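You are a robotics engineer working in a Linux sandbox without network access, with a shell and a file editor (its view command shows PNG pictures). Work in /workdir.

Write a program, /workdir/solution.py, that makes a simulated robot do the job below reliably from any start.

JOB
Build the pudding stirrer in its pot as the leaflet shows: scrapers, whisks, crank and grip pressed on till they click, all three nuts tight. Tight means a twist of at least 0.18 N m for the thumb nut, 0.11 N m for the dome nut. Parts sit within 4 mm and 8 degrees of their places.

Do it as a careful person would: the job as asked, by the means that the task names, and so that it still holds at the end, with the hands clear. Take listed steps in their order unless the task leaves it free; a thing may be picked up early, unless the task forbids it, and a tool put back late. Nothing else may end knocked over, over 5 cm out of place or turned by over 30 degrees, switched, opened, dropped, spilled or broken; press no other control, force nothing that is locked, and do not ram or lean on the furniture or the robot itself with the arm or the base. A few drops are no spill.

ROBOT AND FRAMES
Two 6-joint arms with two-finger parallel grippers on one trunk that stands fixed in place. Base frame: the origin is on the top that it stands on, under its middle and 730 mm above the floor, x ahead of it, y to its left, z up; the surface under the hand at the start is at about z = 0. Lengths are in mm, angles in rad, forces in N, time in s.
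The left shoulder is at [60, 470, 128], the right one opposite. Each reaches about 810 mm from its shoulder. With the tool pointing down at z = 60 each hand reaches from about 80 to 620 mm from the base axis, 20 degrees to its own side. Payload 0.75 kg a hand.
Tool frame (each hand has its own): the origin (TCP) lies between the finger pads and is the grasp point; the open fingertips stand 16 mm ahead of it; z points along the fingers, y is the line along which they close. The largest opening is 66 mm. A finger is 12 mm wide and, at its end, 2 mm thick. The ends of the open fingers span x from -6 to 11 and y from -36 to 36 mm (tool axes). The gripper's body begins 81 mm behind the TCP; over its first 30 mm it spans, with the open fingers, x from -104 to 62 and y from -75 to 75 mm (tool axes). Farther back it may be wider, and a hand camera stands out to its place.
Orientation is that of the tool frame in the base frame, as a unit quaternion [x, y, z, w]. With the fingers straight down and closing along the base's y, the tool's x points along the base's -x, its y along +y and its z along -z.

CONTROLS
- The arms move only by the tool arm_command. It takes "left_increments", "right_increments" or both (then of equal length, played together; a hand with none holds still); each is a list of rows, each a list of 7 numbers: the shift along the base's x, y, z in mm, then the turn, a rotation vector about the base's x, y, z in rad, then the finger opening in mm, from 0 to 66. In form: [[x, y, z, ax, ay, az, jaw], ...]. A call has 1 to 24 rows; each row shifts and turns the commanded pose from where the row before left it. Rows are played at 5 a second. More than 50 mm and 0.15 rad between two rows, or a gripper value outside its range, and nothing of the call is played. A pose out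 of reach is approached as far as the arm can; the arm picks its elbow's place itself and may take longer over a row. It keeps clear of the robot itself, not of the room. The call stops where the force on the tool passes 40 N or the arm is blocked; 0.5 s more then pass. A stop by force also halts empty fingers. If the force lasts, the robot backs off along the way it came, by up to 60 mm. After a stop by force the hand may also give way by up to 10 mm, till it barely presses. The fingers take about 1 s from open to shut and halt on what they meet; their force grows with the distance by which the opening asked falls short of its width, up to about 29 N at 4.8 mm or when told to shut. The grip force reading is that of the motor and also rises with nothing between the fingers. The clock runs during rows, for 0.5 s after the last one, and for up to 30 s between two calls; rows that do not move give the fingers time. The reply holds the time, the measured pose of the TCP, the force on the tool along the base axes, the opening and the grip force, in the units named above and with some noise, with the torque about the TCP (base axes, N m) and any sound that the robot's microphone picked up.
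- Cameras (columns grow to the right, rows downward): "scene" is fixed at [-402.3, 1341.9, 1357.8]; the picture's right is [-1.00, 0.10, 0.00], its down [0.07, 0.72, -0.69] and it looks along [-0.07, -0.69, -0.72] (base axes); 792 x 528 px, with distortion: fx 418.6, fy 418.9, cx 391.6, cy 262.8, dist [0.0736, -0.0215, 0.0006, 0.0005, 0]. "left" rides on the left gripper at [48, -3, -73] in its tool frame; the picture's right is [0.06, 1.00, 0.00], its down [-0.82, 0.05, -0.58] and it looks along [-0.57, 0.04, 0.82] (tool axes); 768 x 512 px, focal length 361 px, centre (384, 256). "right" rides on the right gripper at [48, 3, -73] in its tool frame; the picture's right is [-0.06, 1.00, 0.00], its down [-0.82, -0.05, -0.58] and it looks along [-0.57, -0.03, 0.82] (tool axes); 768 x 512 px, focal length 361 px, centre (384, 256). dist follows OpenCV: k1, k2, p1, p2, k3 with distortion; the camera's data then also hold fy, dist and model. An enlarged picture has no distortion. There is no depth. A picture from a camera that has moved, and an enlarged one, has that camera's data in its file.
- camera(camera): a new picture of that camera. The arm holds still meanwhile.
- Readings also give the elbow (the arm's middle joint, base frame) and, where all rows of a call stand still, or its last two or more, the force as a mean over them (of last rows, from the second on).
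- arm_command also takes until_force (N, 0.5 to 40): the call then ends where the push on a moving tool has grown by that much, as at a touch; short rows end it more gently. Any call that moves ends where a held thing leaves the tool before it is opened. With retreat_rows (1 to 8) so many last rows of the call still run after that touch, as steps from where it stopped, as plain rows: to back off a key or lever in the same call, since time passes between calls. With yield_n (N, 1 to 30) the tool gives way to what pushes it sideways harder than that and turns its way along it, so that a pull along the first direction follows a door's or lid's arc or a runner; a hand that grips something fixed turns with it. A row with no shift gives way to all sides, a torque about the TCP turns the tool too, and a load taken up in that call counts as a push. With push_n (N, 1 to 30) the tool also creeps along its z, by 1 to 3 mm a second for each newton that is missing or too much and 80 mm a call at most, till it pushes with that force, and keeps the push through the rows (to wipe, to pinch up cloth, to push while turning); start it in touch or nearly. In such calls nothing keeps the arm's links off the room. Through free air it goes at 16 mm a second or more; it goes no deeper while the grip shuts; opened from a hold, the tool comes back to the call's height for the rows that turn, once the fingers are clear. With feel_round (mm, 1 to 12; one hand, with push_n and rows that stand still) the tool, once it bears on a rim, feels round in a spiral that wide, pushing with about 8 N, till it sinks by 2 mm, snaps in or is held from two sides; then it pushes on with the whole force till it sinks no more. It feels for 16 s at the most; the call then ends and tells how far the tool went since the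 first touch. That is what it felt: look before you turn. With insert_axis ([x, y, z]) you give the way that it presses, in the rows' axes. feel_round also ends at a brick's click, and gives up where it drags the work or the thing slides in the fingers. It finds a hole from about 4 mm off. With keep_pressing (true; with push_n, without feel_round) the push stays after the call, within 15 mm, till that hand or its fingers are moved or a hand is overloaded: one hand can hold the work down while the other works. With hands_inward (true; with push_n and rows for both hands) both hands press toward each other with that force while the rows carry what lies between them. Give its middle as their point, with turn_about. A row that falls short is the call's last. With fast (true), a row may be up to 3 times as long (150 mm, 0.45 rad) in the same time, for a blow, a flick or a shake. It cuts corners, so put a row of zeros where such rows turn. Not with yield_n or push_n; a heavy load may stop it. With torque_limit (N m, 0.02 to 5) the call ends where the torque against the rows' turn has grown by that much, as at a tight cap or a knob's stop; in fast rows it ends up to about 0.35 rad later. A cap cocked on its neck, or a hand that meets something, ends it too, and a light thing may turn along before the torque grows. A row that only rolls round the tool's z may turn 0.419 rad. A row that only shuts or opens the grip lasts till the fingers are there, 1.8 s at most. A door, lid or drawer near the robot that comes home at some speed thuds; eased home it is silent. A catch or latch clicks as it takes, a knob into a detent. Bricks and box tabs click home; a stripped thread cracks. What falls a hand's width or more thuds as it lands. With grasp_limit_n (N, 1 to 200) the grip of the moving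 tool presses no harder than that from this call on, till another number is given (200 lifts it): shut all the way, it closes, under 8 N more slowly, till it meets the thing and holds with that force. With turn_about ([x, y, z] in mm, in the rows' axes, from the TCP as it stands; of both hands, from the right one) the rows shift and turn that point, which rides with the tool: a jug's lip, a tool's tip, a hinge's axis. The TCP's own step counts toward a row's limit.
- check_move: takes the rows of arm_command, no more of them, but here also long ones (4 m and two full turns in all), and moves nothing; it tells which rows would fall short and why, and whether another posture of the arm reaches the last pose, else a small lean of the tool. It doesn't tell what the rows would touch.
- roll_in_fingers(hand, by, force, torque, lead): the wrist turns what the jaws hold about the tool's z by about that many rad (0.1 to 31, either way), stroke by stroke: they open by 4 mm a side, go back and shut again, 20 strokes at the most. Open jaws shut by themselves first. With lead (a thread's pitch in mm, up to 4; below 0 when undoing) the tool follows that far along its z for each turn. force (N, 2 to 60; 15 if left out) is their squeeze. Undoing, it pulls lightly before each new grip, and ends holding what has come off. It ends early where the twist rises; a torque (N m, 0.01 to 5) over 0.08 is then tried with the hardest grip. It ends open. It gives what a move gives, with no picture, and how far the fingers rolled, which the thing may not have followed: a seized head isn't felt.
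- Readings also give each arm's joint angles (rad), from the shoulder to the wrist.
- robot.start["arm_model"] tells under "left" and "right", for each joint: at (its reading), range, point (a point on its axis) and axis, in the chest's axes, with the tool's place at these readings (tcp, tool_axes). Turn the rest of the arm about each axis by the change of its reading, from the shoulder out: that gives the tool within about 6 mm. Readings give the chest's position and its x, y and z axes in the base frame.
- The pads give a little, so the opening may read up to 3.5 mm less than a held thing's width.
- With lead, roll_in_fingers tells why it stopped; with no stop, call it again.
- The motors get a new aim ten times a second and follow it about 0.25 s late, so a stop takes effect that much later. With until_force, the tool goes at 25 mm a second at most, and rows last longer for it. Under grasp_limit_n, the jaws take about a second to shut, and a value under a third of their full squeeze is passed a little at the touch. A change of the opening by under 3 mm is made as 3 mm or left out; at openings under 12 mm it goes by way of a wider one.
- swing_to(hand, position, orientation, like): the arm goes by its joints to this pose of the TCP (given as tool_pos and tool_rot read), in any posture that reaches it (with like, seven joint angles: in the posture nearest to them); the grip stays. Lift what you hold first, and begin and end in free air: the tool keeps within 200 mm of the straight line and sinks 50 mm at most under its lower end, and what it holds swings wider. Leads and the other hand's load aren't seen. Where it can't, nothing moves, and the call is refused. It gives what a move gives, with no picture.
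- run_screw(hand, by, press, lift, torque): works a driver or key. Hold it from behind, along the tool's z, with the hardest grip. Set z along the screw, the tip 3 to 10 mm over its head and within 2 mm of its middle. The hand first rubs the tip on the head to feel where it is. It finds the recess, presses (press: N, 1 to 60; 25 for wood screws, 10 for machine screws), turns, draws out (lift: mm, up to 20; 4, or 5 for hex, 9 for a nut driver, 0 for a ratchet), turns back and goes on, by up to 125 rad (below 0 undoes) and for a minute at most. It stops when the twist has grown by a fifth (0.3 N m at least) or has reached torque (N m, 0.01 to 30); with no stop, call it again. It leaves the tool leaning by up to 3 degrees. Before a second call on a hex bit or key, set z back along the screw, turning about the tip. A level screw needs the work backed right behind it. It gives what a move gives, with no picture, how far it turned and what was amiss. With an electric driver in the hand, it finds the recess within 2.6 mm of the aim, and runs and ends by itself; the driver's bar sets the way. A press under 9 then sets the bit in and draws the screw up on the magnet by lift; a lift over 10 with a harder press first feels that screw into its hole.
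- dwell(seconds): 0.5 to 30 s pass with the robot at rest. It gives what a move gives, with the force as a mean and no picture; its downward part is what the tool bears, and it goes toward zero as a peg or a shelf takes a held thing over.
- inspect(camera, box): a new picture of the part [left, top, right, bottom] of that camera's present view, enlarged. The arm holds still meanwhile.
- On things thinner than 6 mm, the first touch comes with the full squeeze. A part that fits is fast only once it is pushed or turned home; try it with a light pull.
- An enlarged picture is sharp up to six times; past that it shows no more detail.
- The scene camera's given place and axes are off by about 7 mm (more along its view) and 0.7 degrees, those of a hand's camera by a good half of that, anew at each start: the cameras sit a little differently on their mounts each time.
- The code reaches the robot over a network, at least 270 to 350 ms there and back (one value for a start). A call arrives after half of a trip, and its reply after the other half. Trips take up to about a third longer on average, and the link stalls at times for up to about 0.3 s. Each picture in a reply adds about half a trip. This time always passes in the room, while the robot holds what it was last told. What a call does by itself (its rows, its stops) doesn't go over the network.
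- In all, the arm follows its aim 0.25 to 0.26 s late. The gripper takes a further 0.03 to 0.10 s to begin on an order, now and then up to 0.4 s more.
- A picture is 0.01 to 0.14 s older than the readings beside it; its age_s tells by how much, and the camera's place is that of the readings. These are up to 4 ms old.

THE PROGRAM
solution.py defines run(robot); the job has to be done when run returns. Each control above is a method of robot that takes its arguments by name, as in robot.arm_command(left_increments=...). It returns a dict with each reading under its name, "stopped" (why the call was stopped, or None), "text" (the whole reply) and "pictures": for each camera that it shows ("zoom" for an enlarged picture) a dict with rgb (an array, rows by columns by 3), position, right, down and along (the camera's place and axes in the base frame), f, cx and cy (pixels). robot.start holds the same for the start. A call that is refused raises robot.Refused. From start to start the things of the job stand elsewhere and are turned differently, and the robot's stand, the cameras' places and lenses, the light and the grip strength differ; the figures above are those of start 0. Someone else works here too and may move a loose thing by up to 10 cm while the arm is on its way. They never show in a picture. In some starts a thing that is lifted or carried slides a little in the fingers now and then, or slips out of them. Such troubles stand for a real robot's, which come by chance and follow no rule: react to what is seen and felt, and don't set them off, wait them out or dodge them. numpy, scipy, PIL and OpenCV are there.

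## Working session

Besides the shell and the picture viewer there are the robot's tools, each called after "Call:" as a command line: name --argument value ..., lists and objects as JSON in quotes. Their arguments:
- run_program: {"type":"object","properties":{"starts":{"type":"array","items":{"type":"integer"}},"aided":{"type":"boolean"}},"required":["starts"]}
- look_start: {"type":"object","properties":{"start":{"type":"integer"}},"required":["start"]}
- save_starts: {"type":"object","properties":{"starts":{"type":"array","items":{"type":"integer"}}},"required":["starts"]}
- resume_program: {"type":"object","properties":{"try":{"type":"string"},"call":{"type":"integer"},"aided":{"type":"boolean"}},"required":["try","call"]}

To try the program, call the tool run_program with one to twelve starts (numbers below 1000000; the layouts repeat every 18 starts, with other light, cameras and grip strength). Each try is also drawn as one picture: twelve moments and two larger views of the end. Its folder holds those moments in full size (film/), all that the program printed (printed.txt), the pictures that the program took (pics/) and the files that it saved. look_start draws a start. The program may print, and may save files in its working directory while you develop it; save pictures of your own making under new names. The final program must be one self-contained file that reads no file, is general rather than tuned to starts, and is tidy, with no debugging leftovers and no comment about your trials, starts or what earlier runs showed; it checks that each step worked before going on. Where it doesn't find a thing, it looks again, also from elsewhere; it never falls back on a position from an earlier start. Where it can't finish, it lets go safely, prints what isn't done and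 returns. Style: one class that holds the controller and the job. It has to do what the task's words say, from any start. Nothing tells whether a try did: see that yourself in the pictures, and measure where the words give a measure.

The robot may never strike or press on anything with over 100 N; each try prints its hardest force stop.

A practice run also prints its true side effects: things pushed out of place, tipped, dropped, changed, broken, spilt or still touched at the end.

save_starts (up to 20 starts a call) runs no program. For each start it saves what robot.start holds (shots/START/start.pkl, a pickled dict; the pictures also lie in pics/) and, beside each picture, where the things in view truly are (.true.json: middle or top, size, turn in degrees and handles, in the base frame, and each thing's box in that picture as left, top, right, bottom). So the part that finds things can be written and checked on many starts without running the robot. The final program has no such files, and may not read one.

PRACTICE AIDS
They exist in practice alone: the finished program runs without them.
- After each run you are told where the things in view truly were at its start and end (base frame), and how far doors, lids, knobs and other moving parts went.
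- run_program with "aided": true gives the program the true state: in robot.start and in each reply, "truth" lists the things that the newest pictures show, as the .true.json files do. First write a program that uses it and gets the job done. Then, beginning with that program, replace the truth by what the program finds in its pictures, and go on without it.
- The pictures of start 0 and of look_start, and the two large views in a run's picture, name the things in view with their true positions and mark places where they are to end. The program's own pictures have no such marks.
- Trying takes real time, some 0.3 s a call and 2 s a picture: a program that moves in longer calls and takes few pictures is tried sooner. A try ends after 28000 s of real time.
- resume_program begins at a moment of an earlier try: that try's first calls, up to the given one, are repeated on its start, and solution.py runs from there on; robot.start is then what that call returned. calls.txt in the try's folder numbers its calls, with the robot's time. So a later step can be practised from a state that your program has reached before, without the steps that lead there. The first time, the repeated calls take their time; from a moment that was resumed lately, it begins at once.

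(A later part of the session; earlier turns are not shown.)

```bash
cd /workdir && cat src/00_geometry.py src/10_calibration.py src/20_shapes.py
```

```text
"""Builds the pudding stirrer in its pot with two soft arms and their hand cameras.

The arms are first calibrated against the printed leaflet. Parts are then found and
measured by fitting their outlines to pictures, stood upright where they lie otherwise,
and fitted in the leaflet's order. Every step is checked before the next one begins.
Lengths are in mm, angles in rad; a pose is a 4 x 4 matrix in the base frame.
"""
from functools import lru_cache
from itertools import combinations, product
from types import SimpleNamespace

import cv2
import numpy as np
from scipy import ndimage
from scipy.optimize import least_squares
from scipy.spatial.transform import Rotation

# ---------------------------------------------------------------- poses

X, Y, Z = np.eye(3)


def pose(position=(0, 0, 0), rotation=None):
    matrix = np.eye(4)
    matrix[:3, 3] = position
    if rotation is not None:
        matrix[:3, :3] = rotation
    return matrix


def shift(x=0.0, y=0.0, z=0.0):
    return pose((x, y, z))


def turn(vector):
    """The pose that turns about the origin by a rotation vector."""
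    return pose(rotation=cv2.Rodrigues(np.asarray(vector, float))[0])


def nudge(step):
    """The pose for three shifts followed by three turns."""
    return pose(step[:3], cv2.Rodrigues(np.asarray(step[3:], float))[0])


def inverse(matrix):
    rotation = matrix[:3, :3].T
    return pose(-rotation @ matrix[:3, 3], rotation)


def apply(matrix, points):
    return np.asarray(points, float) @ matrix[:3, :3].T + matrix[:3, 3]


def rotation_between(first, second):
    """The rotation vector, in base axes, that leads from one pose to the other."""
    return Rotation.from_matrix(second[:3, :3] @ first[:3, :3].T).as_rotvec()


def norm(vectors):
    return np.linalg.norm(vectors, axis=-1)


def unit(vectors):
    vectors = np.asarray(vectors, float)
    return vectors / np.maximum(norm(vectors), 1e-9)[..., None]


def wrap(angle, period=2 * np.pi):
    return (angle + period / 2) % period - period / 2


def heading(vector):
    return np.arctan2(vector[1], vector[0])


def angle_between(first, second):
    return np.arccos(np.clip(unit(first) @ unit(second), -1, 1))


def level(angle):
    """The level unit vector with this heading."""
    return np.array([np.cos(angle), np.sin(angle), 0.0])


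def tool_pose(position, yaw, lean=0.0):
    """A tool that points down, its camera looking toward yaw; lean lifts the fingers that way."""
    return pose(position) @ turn(yaw * Z) @ turn((np.pi - lean) * Y)


# ---------------------------------------------------------------- arms

HANDS = ("left", "right")
OTHER = {"left": "right", "right": "left"}
ELBOW_SET, UPPER_ARM, FOREARM, HAND_LENGTH = 59.55, 300.0, 300.0, 199.8
JOINT_LOW = np.array([-2.9, -1.7, 0.38, -2.8, 0.25, -2.93])
JOINT_HIGH = np.array([2.9, 1.14, 2.75, 2.8, 2.1, 2.93])
FRICTION_BAND = np.array([2.5, 12.0, 6.0, 2.5, 3.0, 2.5]) / 1000
PITCH_JOINTS = np.array([0, 1, 1, 0, 1, 0])
STROKE = np.array([10, 14, 18, 14, -24, 14]) / 1000
JOINT_STEP = np.array([0.08, 0.07, 0.09, 0.14, 0.14, 0.14])
OPEN = 66.0
PICTURE, FOCAL = np.array([768, 512]), 361.4


def chain(side, joints):
    """The tool's pose from the shoulder, and each joint's point and axis."""
    links = ((0, 0, 0), (0, 0, 0), (ELBOW_SET, 0, UPPER_ARM), (0, 0, FOREARM), (0, 0, 0), (0, 0, 0))
    axes = (-side * Z, Y, Y, -side * Z, Y, -side * Z)
    frame, lines = np.eye(4), []
    for link, axis, angle in zip(links, axes, joints):
        frame = frame @ nudge((*link, *axis * angle))
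        lines.append((frame[:3, 3], frame[:3, :3] @ axis))
    return frame @ shift(z=HAND_LENGTH), np.array(lines)


def jacobian(side, joints, point=None):
    """How a point that rides on the tool shifts, and how the tool turns, with each joint."""
    tool, lines = chain(side, joints)
    point = tool[:3, 3] if point is None else apply(tool, point)
    return np.vstack([np.cross(lines[:, 1], point - lines[:, 0]).T, lines[:, 1].T])


def solve_chain(side, tool):
    """The elbow-up joint angles for a tool pose from the shoulder; None beyond reach."""
    wrist = tool[:3, 3] - HAND_LENGTH * tool[:3, 2]
    reach, upper, bend = norm(wrist), np.hypot(ELBOW_SET, UPPER_ARM), np.arctan2(ELBOW_SET, UPPER_ARM)
    cosine = (reach ** 2 - upper ** 2 - FOREARM ** 2) / (2 * upper * FOREARM)
    if abs(cosine) > 1:
        return None
    elbow = np.arccos(cosine)
    shoulder = (np.arctan2(norm(wrist[:2]), wrist[2]) - bend
                - np.arctan2(FOREARM * np.sin(elbow), upper + FOREARM * cosine))
    waist = heading(wrist)
    rest = (turn(waist * Z) @ turn((shoulder + elbow + bend) * Y))[:3, :3].T @ tool[:3, :3]
    return np.array([-side * waist, shoulder, elbow + bend, -side * heading(rest[:, 2]),
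                     np.arccos(np.clip(rest[2, 2], -1, 1)), -side * np.arctan2(rest[2, 1], -rest[2, 0])])


def true_tool(arm, joints):
    """Where the tool really is when the motors read these angles."""
    return arm.base @ chain(arm.side, joints + arm.offset)[0]


def read_tool(arm, joints):
    """Where the robot takes the tool to be when the motors read these angles."""
    return arm.shoulder @ chain(arm.side, joints)[0]


def joints_for(arm, tool):
    """The motor angles that really put the tool at a pose; None outside the joints' ranges."""
    joints = solve_chain(arm.side, inverse(arm.base) @ tool)
    if joints is None:
        return None
    both = np.array([joints, joints - arm.offset])
    return both[1] if (both > JOINT_LOW).all() and (both < JOINT_HIGH).all() else None


def strain(joints):
    """How awkward a posture is: it grows near full stretch and near the joints' limits."""
    near = np.minimum(joints - JOINT_LOW, JOINT_HIGH - joints)
    return (np.maximum(1 - near / (0.5, 0.3, 0.55, 0.6, 0.15, 0.7), 0) ** 2).sum() * 3 + 0.05 * abs(joints[5])


# ---------------------------------------------------------------- pictures

def lens(view):
    return np.array([[view.f, 0, view.centre[0]], [0, view.f, view.centre[1]], [0, 0, 1]])


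def project(view, points):
    """Pixels of base-frame points."""
    local = apply(inverse(view.pose), points)
    return view.f * local[..., :2] / np.maximum(local[..., 2:], 1.0) + view.centre


def rays(view, pixels):
    """Base-frame directions through pixels."""
    flat = (np.asarray(pixels, float) - view.centre) / view.f
    return unit(np.concatenate([flat, np.ones_like(flat[..., :1])], -1) @ view.pose[:3, :3].T)


def onto_level(view, pixels, height):
    """Where the rays through pixels meet a level plane."""
    along, origin = rays(view, pixels), view.pose[:3, 3]
    return origin + along * ((height - origin[2]) / np.minimum(along[..., 2], -1e-3))[..., None]


def plane_to_pixels(view, plane):
    """The homography from a plane's x and y to a picture."""
    return lens(view) @ (inverse(view.pose) @ plane)[:3, [0, 1, 3]]


# ---------------------------------------------------------------- calibration on the leaflet

def print_features(view, plane=None):
    """Features of a picture, taken from a square-on view of the plane where one is given."""
    grey = cv2.cvtColor(view.rgb, cv2.COLOR_RGB2GRAY)
    to_pixels = np.eye(3)
    if plane is not None:
        to_pixels = plane_to_pixels(view, plane) @ np.array([[0.7, 0, -280], [0, 0.7, -210], [0, 0, 1]])
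        grey = cv2.warpPerspective(grey, to_pixels, (800, 600), flags=cv2.INTER_CUBIC | cv2.WARP_INVERSE_MAP)
    grey = cv2.convertScaleAbs(grey, alpha=200 / max(np.percentile(grey, 95), 20))
    keys, descriptors = cv2.SIFT_create(1000, contrastThreshold=0.02,
                                        enable_precise_upscale=True).detectAndCompute(grey, None)
    spots = np.array([key.pt for key in keys]).reshape(-1, 2)
    pixels = np.c_[spots, np.ones(len(spots))] @ to_pixels.T
    return SimpleNamespace(spots=spots, pixels=pixels[:, :2] / pixels[:, 2:], descriptors=descriptors)


def match_print(first, second, most=60):
    """Pixel pairs that show the same spots of one flat print in two pictures."""
    none = np.zeros((0, 2)), np.zeros((0, 2))
    if min(len(first.spots), len(second.spots)) < 30:
        return none
    matches = cv2.BFMatcher().knnMatch(first.descriptors, second.descriptors, k=2)
    a, b = np.array([(best.queryIdx, best.trainIdx) for best, second_best in matches
                     if best.distance < 0.7 * second_best.distance], int).reshape(-1, 2).T
    moved = norm(first.pixels[a] - second.pixels[b]) > 3
    a, b = a[moved], b[moved]
    agree = cv2.findHomography(first.spots[a], second.spots[b], cv2.RANSAC, 1.2)[1] if len(a) >= 25 else None
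    if agree is None or agree.sum() < 25:
        return none
    kept = np.random.default_rng(0).permutation(np.flatnonzero(agree))[:most]
    return first.pixels[a[kept]], second.pixels[b[kept]]


def locate_print(first, second):
    """The plane of the print that two pictures share, its z pointing away from them; or None."""
    a, b = match_print(print_features(first), print_features(second), 400)
    if len(a) < 40:
        return None
    cameras = [lens(view) @ inverse(view.pose)[:3] for view in (first, second)]
    points = cv2.triangulatePoints(*cameras, a.T, b.T)
    points = (points[:3] / points[3]).T
    middle = np.percentile(points, [5, 95], axis=0).mean(0)
    normal = np.linalg.svd(points - points.mean(0), full_matrices=False)[2][2]
    normal *= np.sign(normal @ (middle - first.pose[:3, 3]))
    across = unit(np.cross(normal, Z))
    return pose(middle, np.c_[across, np.cross(normal, across), normal])


ARM_PRIOR = np.r_[np.radians([2, 1, 1, 4, 2, 2.5]), [3] * 3, np.radians([0.4] * 3), [2] * 3, np.radians([0.15] * 3)]


def adjusted(arm, errors):
    """An arm with errors of its joints, its camera's mount and its base put in."""
    return SimpleNamespace(side=arm.side, offset=errors[:6], mount=arm.given_mount @ nudge(errors[6:12]),
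                           base=arm.shoulder @ nudge(errors[12:]))


def fit_arms(arms, views, pairs, plane):
    """The arms' errors that make all pictures agree on the print, and what misfit is left."""
    index = np.concatenate([np.tile([i, j], (len(a), 1)) for (i, j), (a, _) in pairs.items()])
    first, second = (np.concatenate([pair[k] for pair in pairs.values()]) for k in (0, 1))
    first = np.c_[first, np.ones(len(first))]
    scale = np.r_[ARM_PRIOR, ARM_PRIOR, 100, 0.3, 0.3]

    def misfit(guess):
        errors = guess * scale
        models = {hand: adjusted(arms[hand], part) for hand, part in zip(HANDS, errors[:-3].reshape(2, -1))}
        sheet = plane @ nudge((0, 0, *errors[-3:], 0))
        maps = np.array([lens(view) @ (inverse(true_tool(models[view.hand], view.joints) @ models[view.hand].mount)
                                       @ sheet)[:3, [0, 1, 3]] for view in views])
        on_sheet = np.einsum("nij,nj->ni", np.linalg.inv(maps)[index[:, 0]], first)
        seen = np.einsum("nij,nj->ni", maps[index[:, 1]], on_sheet)
        return seen[:, :2] / seen[:, 2:] - second

    guess, weight = np.zeros(len(scale)), np.full(len(first), 0.1)
    for tolerance in (8.0, 2.0, 0.8, 0.6):
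        guess = least_squares(lambda g: np.r_[(misfit(g) * weight[:, None]).ravel(), g], guess,
                              method="lm", x_scale=1.0, xtol=1e-3, ftol=1e-3).x
        left = norm(misfit(guess))
        weight = 0.7 / np.sqrt(1 + (left / tolerance) ** 2)
    return dict(zip(HANDS, (guess * scale)[:-3].reshape(2, -1))), np.median(left)


# ---------------------------------------------------------------- shapes

def circle(radius, height, at=(0, 0), count=None):
    angles = np.linspace(0, 2 * np.pi, count or int(np.clip(4 * radius, 16, 96)), endpoint=False)
    return np.c_[at[0] + radius * np.cos(angles), at[1] + radius * np.sin(angles), np.full(len(angles), height)]


def oblong(length, width, height, corner=0.0, at=(0, 0)):
    """The outline of a level rectangle, with rounded corners where a radius is given."""
    arc = np.linspace(0, np.pi / 2, 5) if corner else [0.0]
    return np.array([np.array([at[0] + x * (length / 2 - corner), at[1] + y * (width / 2 - corner), height])
                     + corner * level(angle + quarter * np.pi / 2)
                     for quarter, (x, y) in enumerate(((1, 1), (-1, 1), (-1, -1), (1, -1))) for angle in arc])


def solid(*rings, drawn=True):
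    """A convex solid from level outlines, lowest first: its planes, and its edges with their two faces."""
    rings = np.array(rings, float)
    following = np.roll(rings, -1, 1)
    sides = unit(np.cross((following - rings)[:-1] + (following - rings)[1:], rings[1:] - rings[:-1]))
    faces = np.concatenate([np.broadcast_to(-Z, sides[:1].shape), sides, np.broadcast_to(Z, sides[:1].shape)])
    edges = np.concatenate([np.stack([rings, following, faces[:-1], faces[1:]], 2),
                            np.stack([rings[:-1], rings[1:], np.roll(sides, 1, 1), sides], 2)]).reshape(-1, 4, 3)
    normals = np.vstack([-Z, Z, sides.reshape(-1, 3)])
    planes = np.c_[normals, (normals @ rings.reshape(-1, 3).T).max(1)]
    return SimpleNamespace(planes=[planes], edges=edges if drawn else edges[:0], corners=rings.reshape(-1, 3))


def lathe(*profile, at=(0, 0), drawn=True):
    """A round solid from pairs of radius and height."""
    count = len(circle(max(radius for radius, _ in profile), 0))
    return solid(*[circle(radius, height, at, count) for radius, height in profile], drawn=drawn)


def block(length, width, low, high, corner=0.0, at=(0, 0), bevel=0.0, drawn=True):
    """A box; with a bevel, its upper and lower edges are rounded."""
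    steps = [(bevel * (1 - np.sin(angle)), bevel * (1 - np.cos(angle))) for angle in np.linspace(0, np.pi / 2, 5)]
    steps = steps if bevel else [(0, 0)]
    levels = [(inset, low + rise) for inset, rise in steps] + [(inset, high - rise) for inset, rise in steps[::-1]]
    return solid(*[oblong(length - 2 * inset, width - 2 * inset, height, corner and max(corner - inset, 0.05), at)
                   for inset, height in levels], drawn=drawn)


def mark(outline, normal):
    """A closed line on a face, such as the mouth of a hole."""
    outline = np.array(outline, float)
    normals = np.broadcast_to(normal, outline.shape)
    return SimpleNamespace(planes=[], corners=outline,
                           edges=np.stack([outline, np.roll(outline, -1, 0), normals, normals], 1))


def shape(*pieces, spacing=1.5):
    """Solids and marks joined into one body, with points spread along all edges."""
    edges = np.concatenate([piece.edges for piece in pieces])
    lengths = norm(edges[:, 1] - edges[:, 0])
    counts = np.maximum(np.round(lengths / spacing), 1).astype(int)
    owner = np.repeat(np.arange(len(edges)), counts)
    share = (np.arange(len(owner)) - (np.cumsum(counts) - counts)[owner] + 0.5) / counts[owner]
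    start, end, normals = edges[owner, 0], edges[owner, 1], edges[owner, 2:]
    bend = (normals[:, 0] * normals[:, 1]).sum(1)
    planes = [planes for piece in pieces for planes in piece.planes]
    corners = np.vstack([piece.corners for piece in pieces])
    middle, points = (corners.min(0) + corners.max(0)) / 2, start + share[:, None] * (end - start)
    hull = points[np.unique(np.round(points / (2 * spacing)), axis=0, return_index=True)[1]]
    return SimpleNamespace(points=points, tangents=unit(end - start), normals=normals, hull=hull,
                           low=corners.min(0), high=corners.max(0),
                           lengths=(lengths / counts)[owner], sharp=(bend < 0.89) | (bend > 1 - 1e-9),
                           planes=np.vstack(planes), firsts=np.cumsum([0] + [len(each) for each in planes[:-1]]),
                           corners=corners, middle=middle, radius=norm(corners - middle).max(),
                           edges=edges, owner=owner, share=share)


def depth_inside(body, points):
    """How deep points, given in the body's own frame, lie inside it; below 0 they are outside."""
    beyond = points @ body.planes[:, :3].T - body.planes[:, 3]
    return -np.maximum.reduceat(beyond, body.firsts, 1).min(1)


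def hidden_by(body, points, eye):
    """Which points the body hides from an eye; all in the body's own frame."""
    normals = body.planes[:, :3].astype(np.float32).T
    beyond = points.astype(np.float32) @ normals - (body.planes[:, 3] - 0.05).astype(np.float32)
    slope = (eye - points).astype(np.float32) @ normals
    crossing = -beyond / np.where(np.abs(slope) < 1e-6, np.float32(1e-6), slope)
    enters = np.maximum.reduceat(np.where(slope <= -1e-6, crossing, 0), body.firsts, 1)
    leaves = np.minimum.reduceat(np.where(slope > -1e-6, crossing, 1), body.firsts, 1)
    return (np.maximum(enters, 0) < np.minimum(leaves, 1)).any(1)


def clearance(body, place, others, enough=30.0):
    """About how far a placed body keeps from other placed bodies; below 0 they overlap."""
    least = enough
    for other, there in others:
        for first, second, into in ((body, other, inverse(there) @ place), (other, body, inverse(place) @ there)):
            points = apply(into, first.hull)
            points = points[((points > second.low - least - 1) & (points < second.high + least + 1)).all(1)]
            if len(points):
                least = min(least, -depth_inside(second, points).max())
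    return least
```

```bash
cd /workdir && cat src/25_parts.py src/30_fitting.py
```

```text
# ---------------------------------------------------------------- the parts, each in its own frame
# The origin lies under the middle of the part's hole or axis, and z is up as it is fitted.

RIM, STUD, TANG, PIN, CRANK_PIN = 80.0, 103.5, 60.0, 46.0, 59.0
ENDS = (1, -1)


def peg(radius, low, high, at=(0, 0), chamfer=1.0):
    return lathe((radius, low), (radius, high - chamfer), (radius - chamfer, high), at=at)


def segment(radius, chord, height):
    angles = np.linspace(np.arcsin(chord / radius), np.pi - np.arcsin(chord / radius), 13)
    return np.c_[radius * np.cos(angles), radius * np.sin(angles), np.full(13, height)]


def pot_pieces():
    yield from (mark(circle(radius, height), Z) for radius, height in ((81.5, RIM), (84.6, RIM), (85.5, 78.7)))
    for first, second in zip(circle(1, 0, count=24), np.roll(circle(1, 0, count=24), -1, 0)):
        stave = np.array([82.5 * first, 84.5 * first, 84.5 * second, 82.5 * second])
        yield solid(stave, stave + 79.5 * Z, drawn=False)
    for end in ENDS:
        yield block(40, 39.5, 75.5, RIM, at=(102 * end, 0))
        yield block(13.4, 47, 68.5, 79.8, 3, (128.7 * end, 0), 2.9)
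        yield peg(3, RIM, 103, (STUD * end, 0))


def paddle_pieces():
    yield from (block(153.4, 14, 0, 5), block(14, 153.4, 0, 5), peg(4.9, 70.5, 110.3, chamfer=0.6), peg(4, 110, 122.3))
    yield lathe((7.95, 5), (7.95, 66.5), (7.2, 69), (5.5, 70.5))
    for end in ENDS:
        yield block(14, 3.8, 5, 27, at=(TANG * end, 0))
        yield peg(2.95, 5, 23.5, (0, PIN * end))


WHISK_ENDS = (lathe((8, 0), (8.45, 0.5), (8.45, 20)), peg(7.5, 48, 62, chamfer=2))
BODIES = {
    "pot": shape(*pot_pieces(), spacing=2.5),
    "paddle": shape(*paddle_pieces(), spacing=2),
    "scraper": shape(block(29.8, 13.3, 0, 24, 2), block(29.8, 13.3, 24, 54.9, 2.05, bevel=2), block(34, 1.8, 2.5, 52.5),
                     mark(oblong(15, 4.8, 0), -Z)),
    "whisk": shape(*WHISK_ENDS, mark(circle(3.5, 20), Z), mark(circle(4.3, 0), -Z)),
    "bridge": shape(block(240, 32, 0, 12, 6), mark(circle(11.1, 12), Z),
                    *[mark(circle(4.3, 12, (STUD * end, 0)), Z) for end in ENDS], spacing=2),
    "bush": shape(lathe((8.65, 0), (9.85, 1.2), (9.85, 11)), lathe((16, 11), (16, 20.6), (15.6, 21)),
                  mark(circle(5.55, 21), Z), mark(circle(5.55, 1), -Z)),
    "thumb nut": shape(lathe((13.3, 0), (13.3, 13.9)), mark(circle(3.3, 13.9), Z), mark(circle(3.3, 0), -Z)),
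    "lid": shape(solid(segment(86.1, 18.1, 5.5), segment(86.1, 18.1, 7.4)),
                 solid(segment(79.4, 20.6, 0), segment(79.4, 20.6, 5.5)),
                 lathe((8.3, 7.4), (8.3, 12), at=(0, 49)), peg(10, 12, 24.8, (0, 49), 1.2), spacing=2),
    "crank": shape(lathe((12, 0), (12, 13.3)), mark(circle(5.4, 13.3), Z), block(63, 16, 0, 7.8, 6.5, (36.5, 0), 0.8),
                   peg(4, 7.8, 33.9, (CRANK_PIN, 0), 1.2)),
    "dome nut": shape(lathe((12.8, 0), (12.8, 13), (11, 17), (7.5, 18.9), (3.5, 19.8), (0.3, 20)),
                      mark(circle(5.3, 0), -Z), mark(circle(4.3, 1), -Z)),
    "grip": shape(lathe((11, 0), (11, 27.2)), lathe((11, 27.2), (13.5, 33.5), (12, 40.8), (5.9, 43.8)),
                  mark(circle(5.3, 0), -Z)),
}


BULKS = dict(BODIES, whisk=shape(*WHISK_ENDS, lathe((8.5, 17), (15, 26), (17.4, 35), (15, 44), (8.5, 52))))

# width: between the pads, held from above. top, side, bottom: the height on the part that the pads' middle takes
# when the fingers come from there. entry: how far it is lowered to its seat. symmetry: 0 for a round part.
KINDS = {name: SimpleNamespace(width=width, top=top, side=side, bottom=bottom, entry=entry, symmetry=symmetry)
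         for name, width, top, side, bottom, entry, symmetry in (
             ("pot", None, None, None, None, None, 2),
             ("paddle", 10, 85, None, None, 77, 2),
             ("scraper", 13, 40, 13, 8, 22, 2),
             ("whisk", 15, 57.5, 9, 8, 18.5, 0),
             ("bridge", 32, 6.5, None, None, 46, 2),
             ("bush", 32, 16.8, 16, 3.5, 45, 0),
             ("thumb nut", 27, 8, 7, 6, 11, 0),
             ("lid", 20, 17, None, None, 6, 1),
             ("crank", 24, 7.5, None, None, 24, 1),
             ("dome nut", 26, 8, 7, 4, 11, 0),
             ("grip", 27, 33, 9, 6, 26, 0))}


def holds(kind, way, pitch=0.0):
    """Tool poses on a part, in its frame, with the fingers coming from its top, side or bottom."""
    sizes = KINDS[kind]
    if getattr(sizes, way) is None:
        return []
    pad = (0, 49 * (kind == "lid"), getattr(sizes, way))
    if kind in ("scraper", "bridge", "crank"):
        yaws = np.array([0, np.pi]) + np.pi / 2 * (way == "side")
    else:
        yaws = np.arange(24) * np.pi / 12
    leans = {"top": [0], "side": [np.pi / 2, -np.pi / 2], "bottom": [np.pi]}[way]
    return [tool_pose(pad, yaw, lean + pitch) @ pose(-PAD) for yaw in yaws for lean in leans]


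def squared(kind, place):
    """A round part's pose, turned about its own axis till its x is level."""
    if KINDS[kind].symmetry:
        return place
    axis = place[:3, 2]
    across = unit(np.cross(Y, axis) if abs(axis[2]) > 0.995 else np.cross(Z, axis))
    return pose(place[:3, 3], np.c_[across, np.cross(axis, across), axis])


def span_between(kind, hold):
    """How wide a part is between the pads, given its pose on the tool."""
    points = apply(hold, BULKS[kind].points)
    near = (np.abs(points[:, 0] - PAD[0]) < 9) & (points[:, 2] < PAD[2] + 7) & (points[:, 2] > -15)
    return 2 * np.abs(points[near, 1]).max() if near.any() else 0.0


# ---------------------------------------------------------------- the gripper, in the tool's frame

PAD = np.array([4.5, 0.0, 11.0])
FINGER = ((-72, -20, 20, 7.5, 28), (-50, -28.5, 29.5, 6.9, 28), (-20, -16, 19, 3.8, 21), (0, -7, 13, 1.7, 10.5),
          (16, 0, 10, 0, 2))


@lru_cache(maxsize=None)
def fingers(opening):
    """The two fingers and their rail."""
    pair = [solid(*[oblong(x1 - x0, y1 - y0, z, at=((x0 + x1) / 2, end * (opening + y0 + y1) / 2))
                    for z, x0, x1, y0, y1 in FINGER]) for end in ENDS]
    return shape(*pair, block(42, 152, -102, -72))


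HOUSING = shape(block(70, 152, -103, -90), block(42, 20, -93, -71, at=(41, 0)), block(80, 66, -235, -100, at=(-5, 0)),
                solid(oblong(76, 56, -137, at=(-75, 0)), oblong(76, 56, -112, at=(-75, 0)), oblong(14, 56, -92, at=(-99, 0))),
                spacing=3)
ARM_LINK = shape(block(70, 80, -30, FOREARM), spacing=8)


# ---------------------------------------------------------------- fitting shapes to pictures

def prepared(view):
    """The picture as smoothed log brightness, and the edge strength that stands out from its grain."""
    if not hasattr(view, "tones"):
        view.tones = cv2.GaussianBlur(np.log(view.rgb.astype(np.float32) + 20), (0, 0), 1.0)
        view.grain = max(3.0 * np.median(norm(np.diff(view.tones[::4], axis=1))), 0.02)
    return view.tones


def sample(image, pixels):
    pixels = pixels.astype(np.float32)
    return cv2.remap(image, pixels[..., 0], pixels[..., 1], cv2.INTER_LINEAR, borderMode=cv2.BORDER_REPLICATE)


def seen_edges(body, place, view, others=(), most=350):
    """The edge points of a placed body that a picture shows, with their pixels and normals there."""
    eye = view.pose[:3, 3]
    own_eye = apply(inverse(place), eye)
    facing = np.einsum("nkj,nj->nk", body.normals, own_eye - body.points) > 0
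    chosen = np.flatnonzero((facing[:, 0] != facing[:, 1]) | (facing[:, 0] & body.sharp))
    pixels = project(view, apply(place, body.points[chosen]))
    chosen = chosen[((pixels > 3) & (pixels < np.array(view.rgb.shape[1::-1]) - 4)).all(1)]
    chosen = chosen[::len(chosen) // most + 1]
    for other, there in ((body, place), *others, *view.fingers):
        back = inverse(there)
        chosen = chosen[~hidden_by(other, apply(back @ place, body.points[chosen]), apply(back, eye))]
    points = apply(place, body.points[chosen])
    pixels = project(view, points)
    along = project(view, points + 0.1 * body.tangents[chosen] @ place[:3, :3].T) - pixels
    scale = view.f / np.maximum(apply(inverse(view.pose), points)[:, 2], 1.0)
    return SimpleNamespace(points=points, pixels=pixels, normals=unit(along)[:, ::-1] * (1, -1), scale=scale,
                           weights=body.lengths[chosen] * norm(along) / (0.1 * scale), chosen=chosen)


def edge_candidates(view, edges, span):
    """Offsets and strengths of the picture's edges across each edge point."""
    steps = np.arange(-span, span + 1.0)
    across = edges.pixels[:, None] + steps[:, None] * edges.normals[:, None]
    aside = edges.normals[:, None, ::-1] * (2.0, -2.0)
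    profile = sum(sample(prepared(view), across + side * aside) for side in (-1, 0, 1)) / 3
    slope = norm(profile[:, 2:] - profile[:, :-2]) / 2
    before, here, after = slope[:, :-2], slope[:, 1:-1], slope[:, 2:]
    peak = (here > before) & (here >= after)
    offsets = steps[2:-2] + peak * 0.5 * (after - before) / np.maximum(2 * here - before - after, 1e-9)
    return offsets, peak * here ** 2 / (here ** 2 + view.grain ** 2)


def fit_shape(body, place, views, others=(), reach=3.0, play=(20, 20, 20, 0.5, 0.5, 0.5), axes=None):
    """Refine a pose on the pictures' edges; returns it with the share of edges that agree.

    play is how far the pose is expected to be off, along and about the given axes. Each
    picture may also slide a little, for what the calibration leaves over.
    """
    axes = np.eye(3) if axes is None else axes[:3, :3]
    stiffness = np.r_[1 / np.array(play, float) ** 2, np.full(2 * len(views), 1 / 0.25 ** 2)]
    total, score = np.zeros(len(stiffness)), 0.0
    for width in [reach / 1.8 ** k for k in range(9) if reach / 1.8 ** k > 0.3] + [0.22, 0.18]:
        middle, blocks = apply(place, body.middle), []
        for k, view in enumerate(views):
            edges = seen_edges(body, place, view, others)
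            if len(edges.points) < 5:
                continue
            sight = edges.points - view.pose[:3, 3]
            normal = unit(np.cross(sight, edges.normals[:, ::-1] * (1, -1) @ view.pose[:3, :2].T))
            normal *= np.sign((normal * (edges.normals @ view.pose[:3, :2].T)).sum(1))[:, None]
            per_mm = ((project(view, edges.points + 0.1 * normal) - edges.pixels) * edges.normals).sum(1) / 0.1
            spread = np.maximum(width, 0.9 / per_mm)
            offsets, strengths = edge_candidates(view, edges, int(np.median(per_mm * (2.5 * spread + 0.6))) + 3)
            rows = np.zeros((len(normal), len(total)))
            rows[:, :6] = np.c_[normal @ axes, np.cross(edges.points - middle, normal) @ axes]
            rows[:, 6 + 2 * k:8 + 2 * k] = edges.normals
            blocks.append((rows, offsets / per_mm[:, None], strengths, spread, edges.weights / edges.weights.sum()))
        if not blocks:
            return place, 0.0
        total_before, step = np.r_[total[:6], np.zeros(len(total) - 6)], np.r_[np.zeros(6), total[6:]]
        for _ in range(4):
            system, pull, scores = np.diag(stiffness), -stiffness * total_before, []
            for rows, offsets, strengths, spread, weights in blocks:
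                likely = strengths * np.exp(-0.5 * ((offsets - (rows @ step)[:, None]) / spread[:, None]) ** 2)
                best = likely.argmax(1)[:, None]
                likely, offset = (np.take_along_axis(values, best, 1)[:, 0] for values in (likely, offsets))
                weight = 40 * weights * likely / (likely + 0.25) / spread ** 2
                system, pull = system + rows.T @ (rows * weight[:, None]), pull + rows.T @ (weight * offset)
                scores.append(weights @ likely)
            step, score = np.linalg.solve(system, pull), np.sum(scores) / len(views)
        total = total_before + step
        place = pose(middle + axes @ step[:3]) @ turn(axes @ step[3:6]) @ pose(-middle) @ place
    return place, score
```

```bash
cd /workdir && cat src/50_controller.py src/55_travel.py
```

```text
# ---------------------------------------------------------------- the controller and the job

class Trouble(Exception):
    """A step did not work out."""


class StirrerBuilder:
    """Drives the robot and builds the stirrer."""

    def __init__(self, robot):
        self.robot = robot
        self.arms = {}
        for hand, side in zip(HANDS, (1, -1)):
            shoulder = pose(np.add(robot.start["arm_model"][hand]["point"][1], robot.start["chest position"]))
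            self.arms[hand] = SimpleNamespace(side=side, shoulder=shoulder, base=shoulder, offset=np.zeros(6),
                                              lead=np.zeros(6), jaw=OPEN, held=None)
        self.parts, self.fixtures = [], []
        self.take_readings(robot.start)
        for hand, arm in self.arms.items():
            arm.given_mount = inverse(read_tool(arm, arm.joints)) @ self.camera_pose(robot.start["pictures"][hand])
            arm.mount = arm.given_mount

    # ------------------------------------------------------------ readings and pictures

    def take_readings(self, reply):
        """Keep a reply; the coarse joint angles are sharpened with the finer tool position."""
        self.reply = reply
        for hand, arm in self.arms.items():
            joints = np.delete(reply[hand + "_joint angles"], 2)
            tool = read_tool(arm, joints)
            told = pose(reply[hand + "_tool_pos"], Rotation.from_quat(reply[hand + "_tool_rot"]).as_matrix())
            weight = np.r_[[1 / 0.1] * 3, [1 / 0.001] * 3]
            gap = np.r_[told[:3, 3] - tool[:3, 3], rotation_between(tool, told)]
            system = np.vstack([jacobian(arm.side, joints) * weight[:, None], np.eye(6) / 0.0006])
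            arm.joints = joints + np.linalg.lstsq(system, np.r_[gap * weight, np.zeros(6)], rcond=None)[0]
            arm.width = reply[hand + "_width"]
            arm.force = np.array(reply[hand + "_wrist_force"], float)

    def tool(self, hand):
        return true_tool(self.arms[hand], self.arms[hand].joints)

    @staticmethod
    def camera_pose(picture):
        left, _, right = np.linalg.svd(np.c_[picture["right"], picture["down"], picture["along"]])
        return pose(picture["position"], left @ right)

    def photograph(self, hand, box=None):
        """A picture of a hand's camera, or an enlarged part of it, with its calibrated pose."""
        if box is None:
            picture = self.robot.camera(camera=hand)["pictures"][hand]
        else:
            picture = self.robot.inspect(camera=hand, box=[int(edge) for edge in box])["pictures"]["zoom"]
        arm = self.arms[hand]
        joints = solve_chain(arm.side, inverse(arm.shoulder) @ self.camera_pose(picture) @ inverse(arm.given_mount))
        joints = arm.joints if joints is None else arm.joints + wrap(joints - arm.joints)
        tool = true_tool(arm, joints)
        return SimpleNamespace(hand=hand, rgb=picture["rgb"], f=picture["f"], joints=joints, tool=tool,
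                               centre=np.array([picture["cx"], picture["cy"]]) - 0.5, pose=tool @ arm.mount,
                               fingers=[(fingers(round(each.width)), tool if each is arm else self.tool(name))
                                        for name, each in self.arms.items()])

    # ------------------------------------------------------------ motion

    def reaches(self, hand, *tools):
        return all(joints_for(self.arms[hand], tool) is not None for tool in tools)

    def straight_path(self, hand, goal, step, start=None):
        """Joint angles along a straight line to a tool pose, one set for each row."""
        arm = self.arms[hand]
        start = arm.joints if start is None else start
        end = joints_for(arm, goal)
        if end is None:
            raise Trouble(f"the {hand} hand cannot reach {np.round(goal[:3, 3])}")
        origin = true_tool(arm, start)[:3, 3]
        count = int(np.ceil(max(norm(goal[:3, 3] - origin) / step, np.abs(end - start).max() / 0.12, 0.01)))
        path = []
        for share in np.arange(1, count + 1) / count:
            swung = start + share * (end - start)
            between = pose(origin + share * (goal[:3, 3] - origin), true_tool(arm, swung)[:3, :3])
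            joints = solve_chain(arm.side, inverse(arm.base) @ between)
            path.append(swung if joints is None else swung + wrap(joints - arm.offset - swung))
        return path

    def play(self, hand, path, rest=0, relax=False, **options):
        """Run a joint path. Each joint's command leads by its friction band, so that it follows at once."""
        arm = self.arms[hand]
        lead, run = arm.lead, np.zeros(6)
        last, command, rows = arm.joints, read_tool(arm, arm.joints + lead), []
        aims = []
        for joints in path:
            run = np.where(run * (joints - last) >= 0, run, 0) + joints - last
            lead = np.where(np.abs(run) > 0.0012, np.sign(run) * FRICTION_BAND, lead)
            aims.append(joints + lead)
            last = joints
        if relax:
            lead = lead * PITCH_JOINTS
            aims.append(last + lead)
        for aim in (read_tool(arm, joints) for joints in aims):
            row = np.r_[aim[:3, 3] - command[:3, 3], rotation_between(command, aim)]
            pieces = int(max(norm(row[:3]) / 49.5, norm(row[3:]) / 0.148)) + 1
            rows += [[*(row / pieces).tolist(), float(arm.jaw)]] * pieces
            command = aim
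        rows += [[0.0] * 6 + [float(arm.jaw)]] * rest
        for first in range(0, len(rows), 24):
            self.take_readings(self.robot.arm_command(**{hand + "_increments": rows[first:first + 24]}, **options))
            if self.reply["stopped"]:
                break
        slack = np.clip(lead + last - arm.joints, -FRICTION_BAND, FRICTION_BAND)
        arm.lead = np.where(np.abs(run) > 0.006, lead, slack)
        return self.reply

    def move(self, hand, *goals, step=45.0, rest=0, **options):
        """Move along straight lines through tool poses."""
        path = []
        for goal in goals:
            path += self.straight_path(hand, goal, step, path[-1] if path else None)
        return self.play(hand, path, rest, **options)

    def settle(self, hand, goal, point=(0, 0, 0), across=0.35, height=1.0, tries=6):
        """Bring a point on the tool to its place; tells how far sideways it is left off.

        Every try comes down along the same short stroke, so friction does the same each time.
        """
        arm = self.arms[hand]
        end = joints_for(arm, goal)
        if end is None:
            raise Trouble(f"the {hand} hand cannot reach {np.round(goal[:3, 3])}")
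        for attempt in range(tries):
            self.play(hand, [end - share * STROKE for share in (1, 1, 0.6, 0.25, 0)], relax=True)
            tool = self.tool(hand)
            gap, twist = apply(goal, point) - apply(tool, point), rotation_between(tool, goal)
            if norm(gap[:2]) < across and abs(gap[2]) < height and norm(twist) < 0.01:
                break
        return norm(gap[:2])

    def set_jaw(self, hand, opening, **options):
        self.arms[hand].jaw = opening
        return self.play(hand, [], 1, **options)

    # ------------------------------------------------------------ calibration

    def looking_at(self, hand, target, eye, roll=0.0, row=170):
        """The tool pose that puts the camera at eye and shows target in a row of the picture."""
        mount = self.arms[hand].mount
        sight = unit(mount[:3, :3] @ (0, (row - 256) / 361, 1))
        along = unit(np.subtract(target, eye))
        yaw = heading(along)
        lean = np.arccos(-along[2]) - np.arctan2(-sight[0], sight[2])
        rotation = (turn(roll * along) @ tool_pose((0, 0, 0), yaw, lean))[:3, :3]
        return pose(eye - rotation @ mount[:3, 3], rotation)

    def find_leaflet(self):
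        """The leaflet's plane, from two pictures taken side by side."""
        for hand, aim in (("left", 0.0), ("right", 0.0), ("left", 250.0), ("right", -250.0)):
            side, views = self.arms[hand].side, []
            for y in (170 * side, 90 * side):
                self.move(hand, self.looking_at(hand, (620, aim, 130), np.array([270, y, 310]), row=130), rest=1)
                views.append(self.photograph(hand))
            plane = locate_print(*views)
            if plane is not None and 0.2 < -plane[2, 2] < 0.9:
                return hand, plane
            self.park(hand)
        raise Trouble("the leaflet is not to be seen")

    def calibration_poses(self, hand, plane, seed):
        """Reachable poses high over the table that see the leaflet with very different joint angles."""
        arm, random, found = self.arms[hand], np.random.default_rng(seed), []
        while len(found) < 150:
            eye = random.uniform((150, -60, 230), (430, 380, 420)) * (1, arm.side, 1)
            tool = self.looking_at(hand, plane[:3, 3], eye, random.uniform(-1.5, 1.5), random.uniform(90, 400))
            joints = joints_for(arm, tool)
            if (joints is not None and tool[2, 3] > 210 and tool[0, 3] < 450 and -tool[2, 2] > 0.35
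                    and unit(plane[:3, 3] - eye) @ plane[:3, 2] > 0.65 and 0.5 < joints[4] < 2.0):
                found.append((joints, tool))
        chosen = [0]
        spread = np.array([joints for joints, _ in found])
        spread /= spread.std(0)
        while len(chosen) < 12:
            chosen.append(np.argmax(norm(spread[:, None] - spread[chosen]).min(1)))
        return [tool for _, tool in sorted((found[k] for k in chosen), key=lambda item: item[0][5])]

    def calibrate(self):
        """Measure the errors of the joints' readings and of the cameras' mounts."""
        self.park("right")
        for attempt in range(3):
            first, plane = self.find_leaflet()
            views = []
            for hand in (first, OTHER[first]):
                for tool in self.calibration_poses(hand, plane, attempt):
                    self.move(hand, tool, rest=2)
                    views.append(self.photograph(hand))
                self.park(hand)
            features = [print_features(view, plane) for view in views]
            pairs = {(i, j): match_print(features[i], features[j])
                     for i, j in combinations(range(len(views)), 2) if j - i in (1, 2, 4, 7, 11, 16)}
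            pairs = {key: pair for key, pair in pairs.items() if len(pair[0])}
            if len(pairs) >= 40:
                errors, misfit = fit_arms(self.arms, views, pairs, plane)
                self.note(f"calibrated on {len(pairs)} pairs of pictures to {misfit:.2f} px")
                if misfit < 1.0:
                    for hand, arm in self.arms.items():
                        vars(arm).update(vars(adjusted(arm, errors[hand])))
                    return plane
        raise Trouble("the arms could not be calibrated on the leaflet")

    # ------------------------------------------------------------ keeping clear

    def obstacles(self, *but):
        """All that stands on the table, apart from some parts and from what the hands hold."""
        left_out = [*but, *(arm.held for arm in self.arms.values())]
        return self.fixtures + [(BULKS[part.kind], part.place) for part in self.parts
                                if not any(part is other for other in left_out)]

    def arm_bulk(self, hand, joints=None):
        """A hand's fingers, housing and forearm as placed bodies."""
        arm = self.arms[hand]
        tool, lines = chain(arm.side, (arm.joints if joints is None else joints) + arm.offset)
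        elbow, along = lines[2, 0], unit(lines[4, 0] - lines[2, 0])
        forearm = pose(elbow, np.c_[np.cross(lines[2, 1], along), lines[2, 1], along])
        return [(fingers(round(arm.width)), arm.base @ tool), (HOUSING, arm.base @ tool), (ARM_LINK, arm.base @ forearm)]

    def room(self, hand, tool, others, opening=None, enough=30.0):
        """How far a gripper at this pose keeps from other bodies."""
        opening = self.arms[hand].width if opening is None else opening
        return clearance(fingers(round(opening)), tool, others, clearance(HOUSING, tool, others, enough + 5) - 5)

    def is_free(self, hand, joints, others, margin):
        arm = self.arms[hand]
        bulk = self.arm_bulk(hand, joints)
        if arm.held:
            bulk.append((BULKS[arm.held.kind], bulk[0][1] @ arm.hold))
        return all(clearance(body, place, others, margin) >= margin for body, place in bulk)

    def travel(self, hand, goal, rest=0):
        """Swing to a pose in free air, with the shoulder lifted on the way as far as obstacles ask."""
        arm = self.arms[hand]
        start, end = arm.joints, joints_for(arm, goal)
        if end is None:
            raise Trouble(f"the {hand} hand cannot reach {np.round(goal[:3, 3])}")
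        others = self.obstacles() + self.arm_bulk(OTHER[hand])
        for lift, margin in product((0.0, 0.12, 0.25, 0.4, 0.6), (22.0,)):
            stops = [start, start - lift * np.eye(6)[1], end - lift * np.eye(6)[1], end] if lift else [start, end]
            path = np.vstack([np.linspace(a, b, int(np.abs((b - a) / JOINT_STEP).max()) + 2)[1:]
                              for a, b in zip(stops, stops[1:])])
            away = np.minimum(np.abs((path - start) / JOINT_STEP).max(1), np.abs((path - end) / JOINT_STEP).max(1))
            if all(self.is_free(hand, joints, others, min(margin, 8 * far)) for joints, far in zip(path, away) if far):
                return self.play(hand, list(path), rest)
        raise Trouble(f"the {hand} hand finds no free way to {np.round(goal[:3, 3])}")

    # ------------------------------------------------------------ looking

    def close_up(self, hand, body, place, margin=8.0):
        """An enlarged picture of a placed body from where the hand is; None if it is out of view."""
        camera = SimpleNamespace(pose=self.tool(hand) @ self.arms[hand].mount, f=FOCAL, centre=PICTURE / 2)
        corners = apply(place, body.corners)
        pixels = project(camera, corners)
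        margin *= FOCAL / norm(corners - camera.pose[:3, 3]).min()
        low, high = np.maximum(pixels.min(0) - margin, 0), np.minimum(pixels.max(0) + margin, PICTURE)
        if (high - low).min() < 10:
            return None
        size = PICTURE * np.clip(np.ceil(((high - low) / PICTURE).max() * 128), 22, 128) / 128
        corner = np.clip(np.round((low + high - size) / 2), 0, PICTURE - size)
        return self.photograph(hand, None if size[0] > 700 else (*corner, *(corner + size)))

    def viewpoints(self, hand, target, distance, count, slopes=(42, 58, 78), used=()):
        """Free poses that see a point from well spread directions, in the order to visit them."""
        arm, found = self.arms[hand], []
        for yaw, slope in product(np.arange(20) * np.pi / 10, np.radians(slopes)):
            sight = np.cos(slope) * level(yaw) - np.sin(slope) * Z
            for far in (distance, 1.3 * distance):
                tool = self.looking_at(hand, target, target - far * sight, row=115)
                joints = joints_for(arm, tool)
                if joints is not None and tool[0, 3] > 90 and tool[2, 3] > 95 and abs(joints[5]) < 2.2:
                    found.append(SimpleNamespace(tool=tool, joints=joints, sight=sight, eye=target - far * sight))
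                    break
        others, chosen, sights = self.obstacles() + self.arm_bulk(OTHER[hand]), [], list(used)
        screens = [(body, place) for body, place in others if depth_inside(body, apply(inverse(place), [target])) < -12]
        while found and len(chosen) < count:
            last = chosen[-1].joints if chosen else arm.joints
            best = max(found, key=lambda each: min([norm(each.sight - sight) for sight in sights] + [0.95])
                       - 0.004 * np.abs((each.joints - last) / JOINT_STEP).max())
            found = [each for each in found if each is not best]
            if self.is_free(hand, best.joints, others, 28.0) and not any(
                    hidden_by(body, apply(inverse(place), [target]), apply(inverse(place), best.eye))[0]
                    for body, place in screens):
                chosen.append(best)
                sights.append(best.sight)
        return [each.tool for each in chosen]

    def look_at(self, hand, body, place, count=3, margin=10.0, target=None, **options):
        """Enlarged pictures of a placed body from several sides."""
        target = apply(place, body.middle) if target is None else target
        views = []
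        for tool in self.viewpoints(hand, target, max(215.0, 2.5 * body.radius), count, **options):
            self.travel(hand, tool, rest=2)
            views.append(self.close_up(hand, body, place, margin))
        return [view for view in views if view]

    def nearest_hand(self, point):
        return min(HANDS, key=lambda hand: norm(point - self.arms[hand].base[:3, 3]))
```

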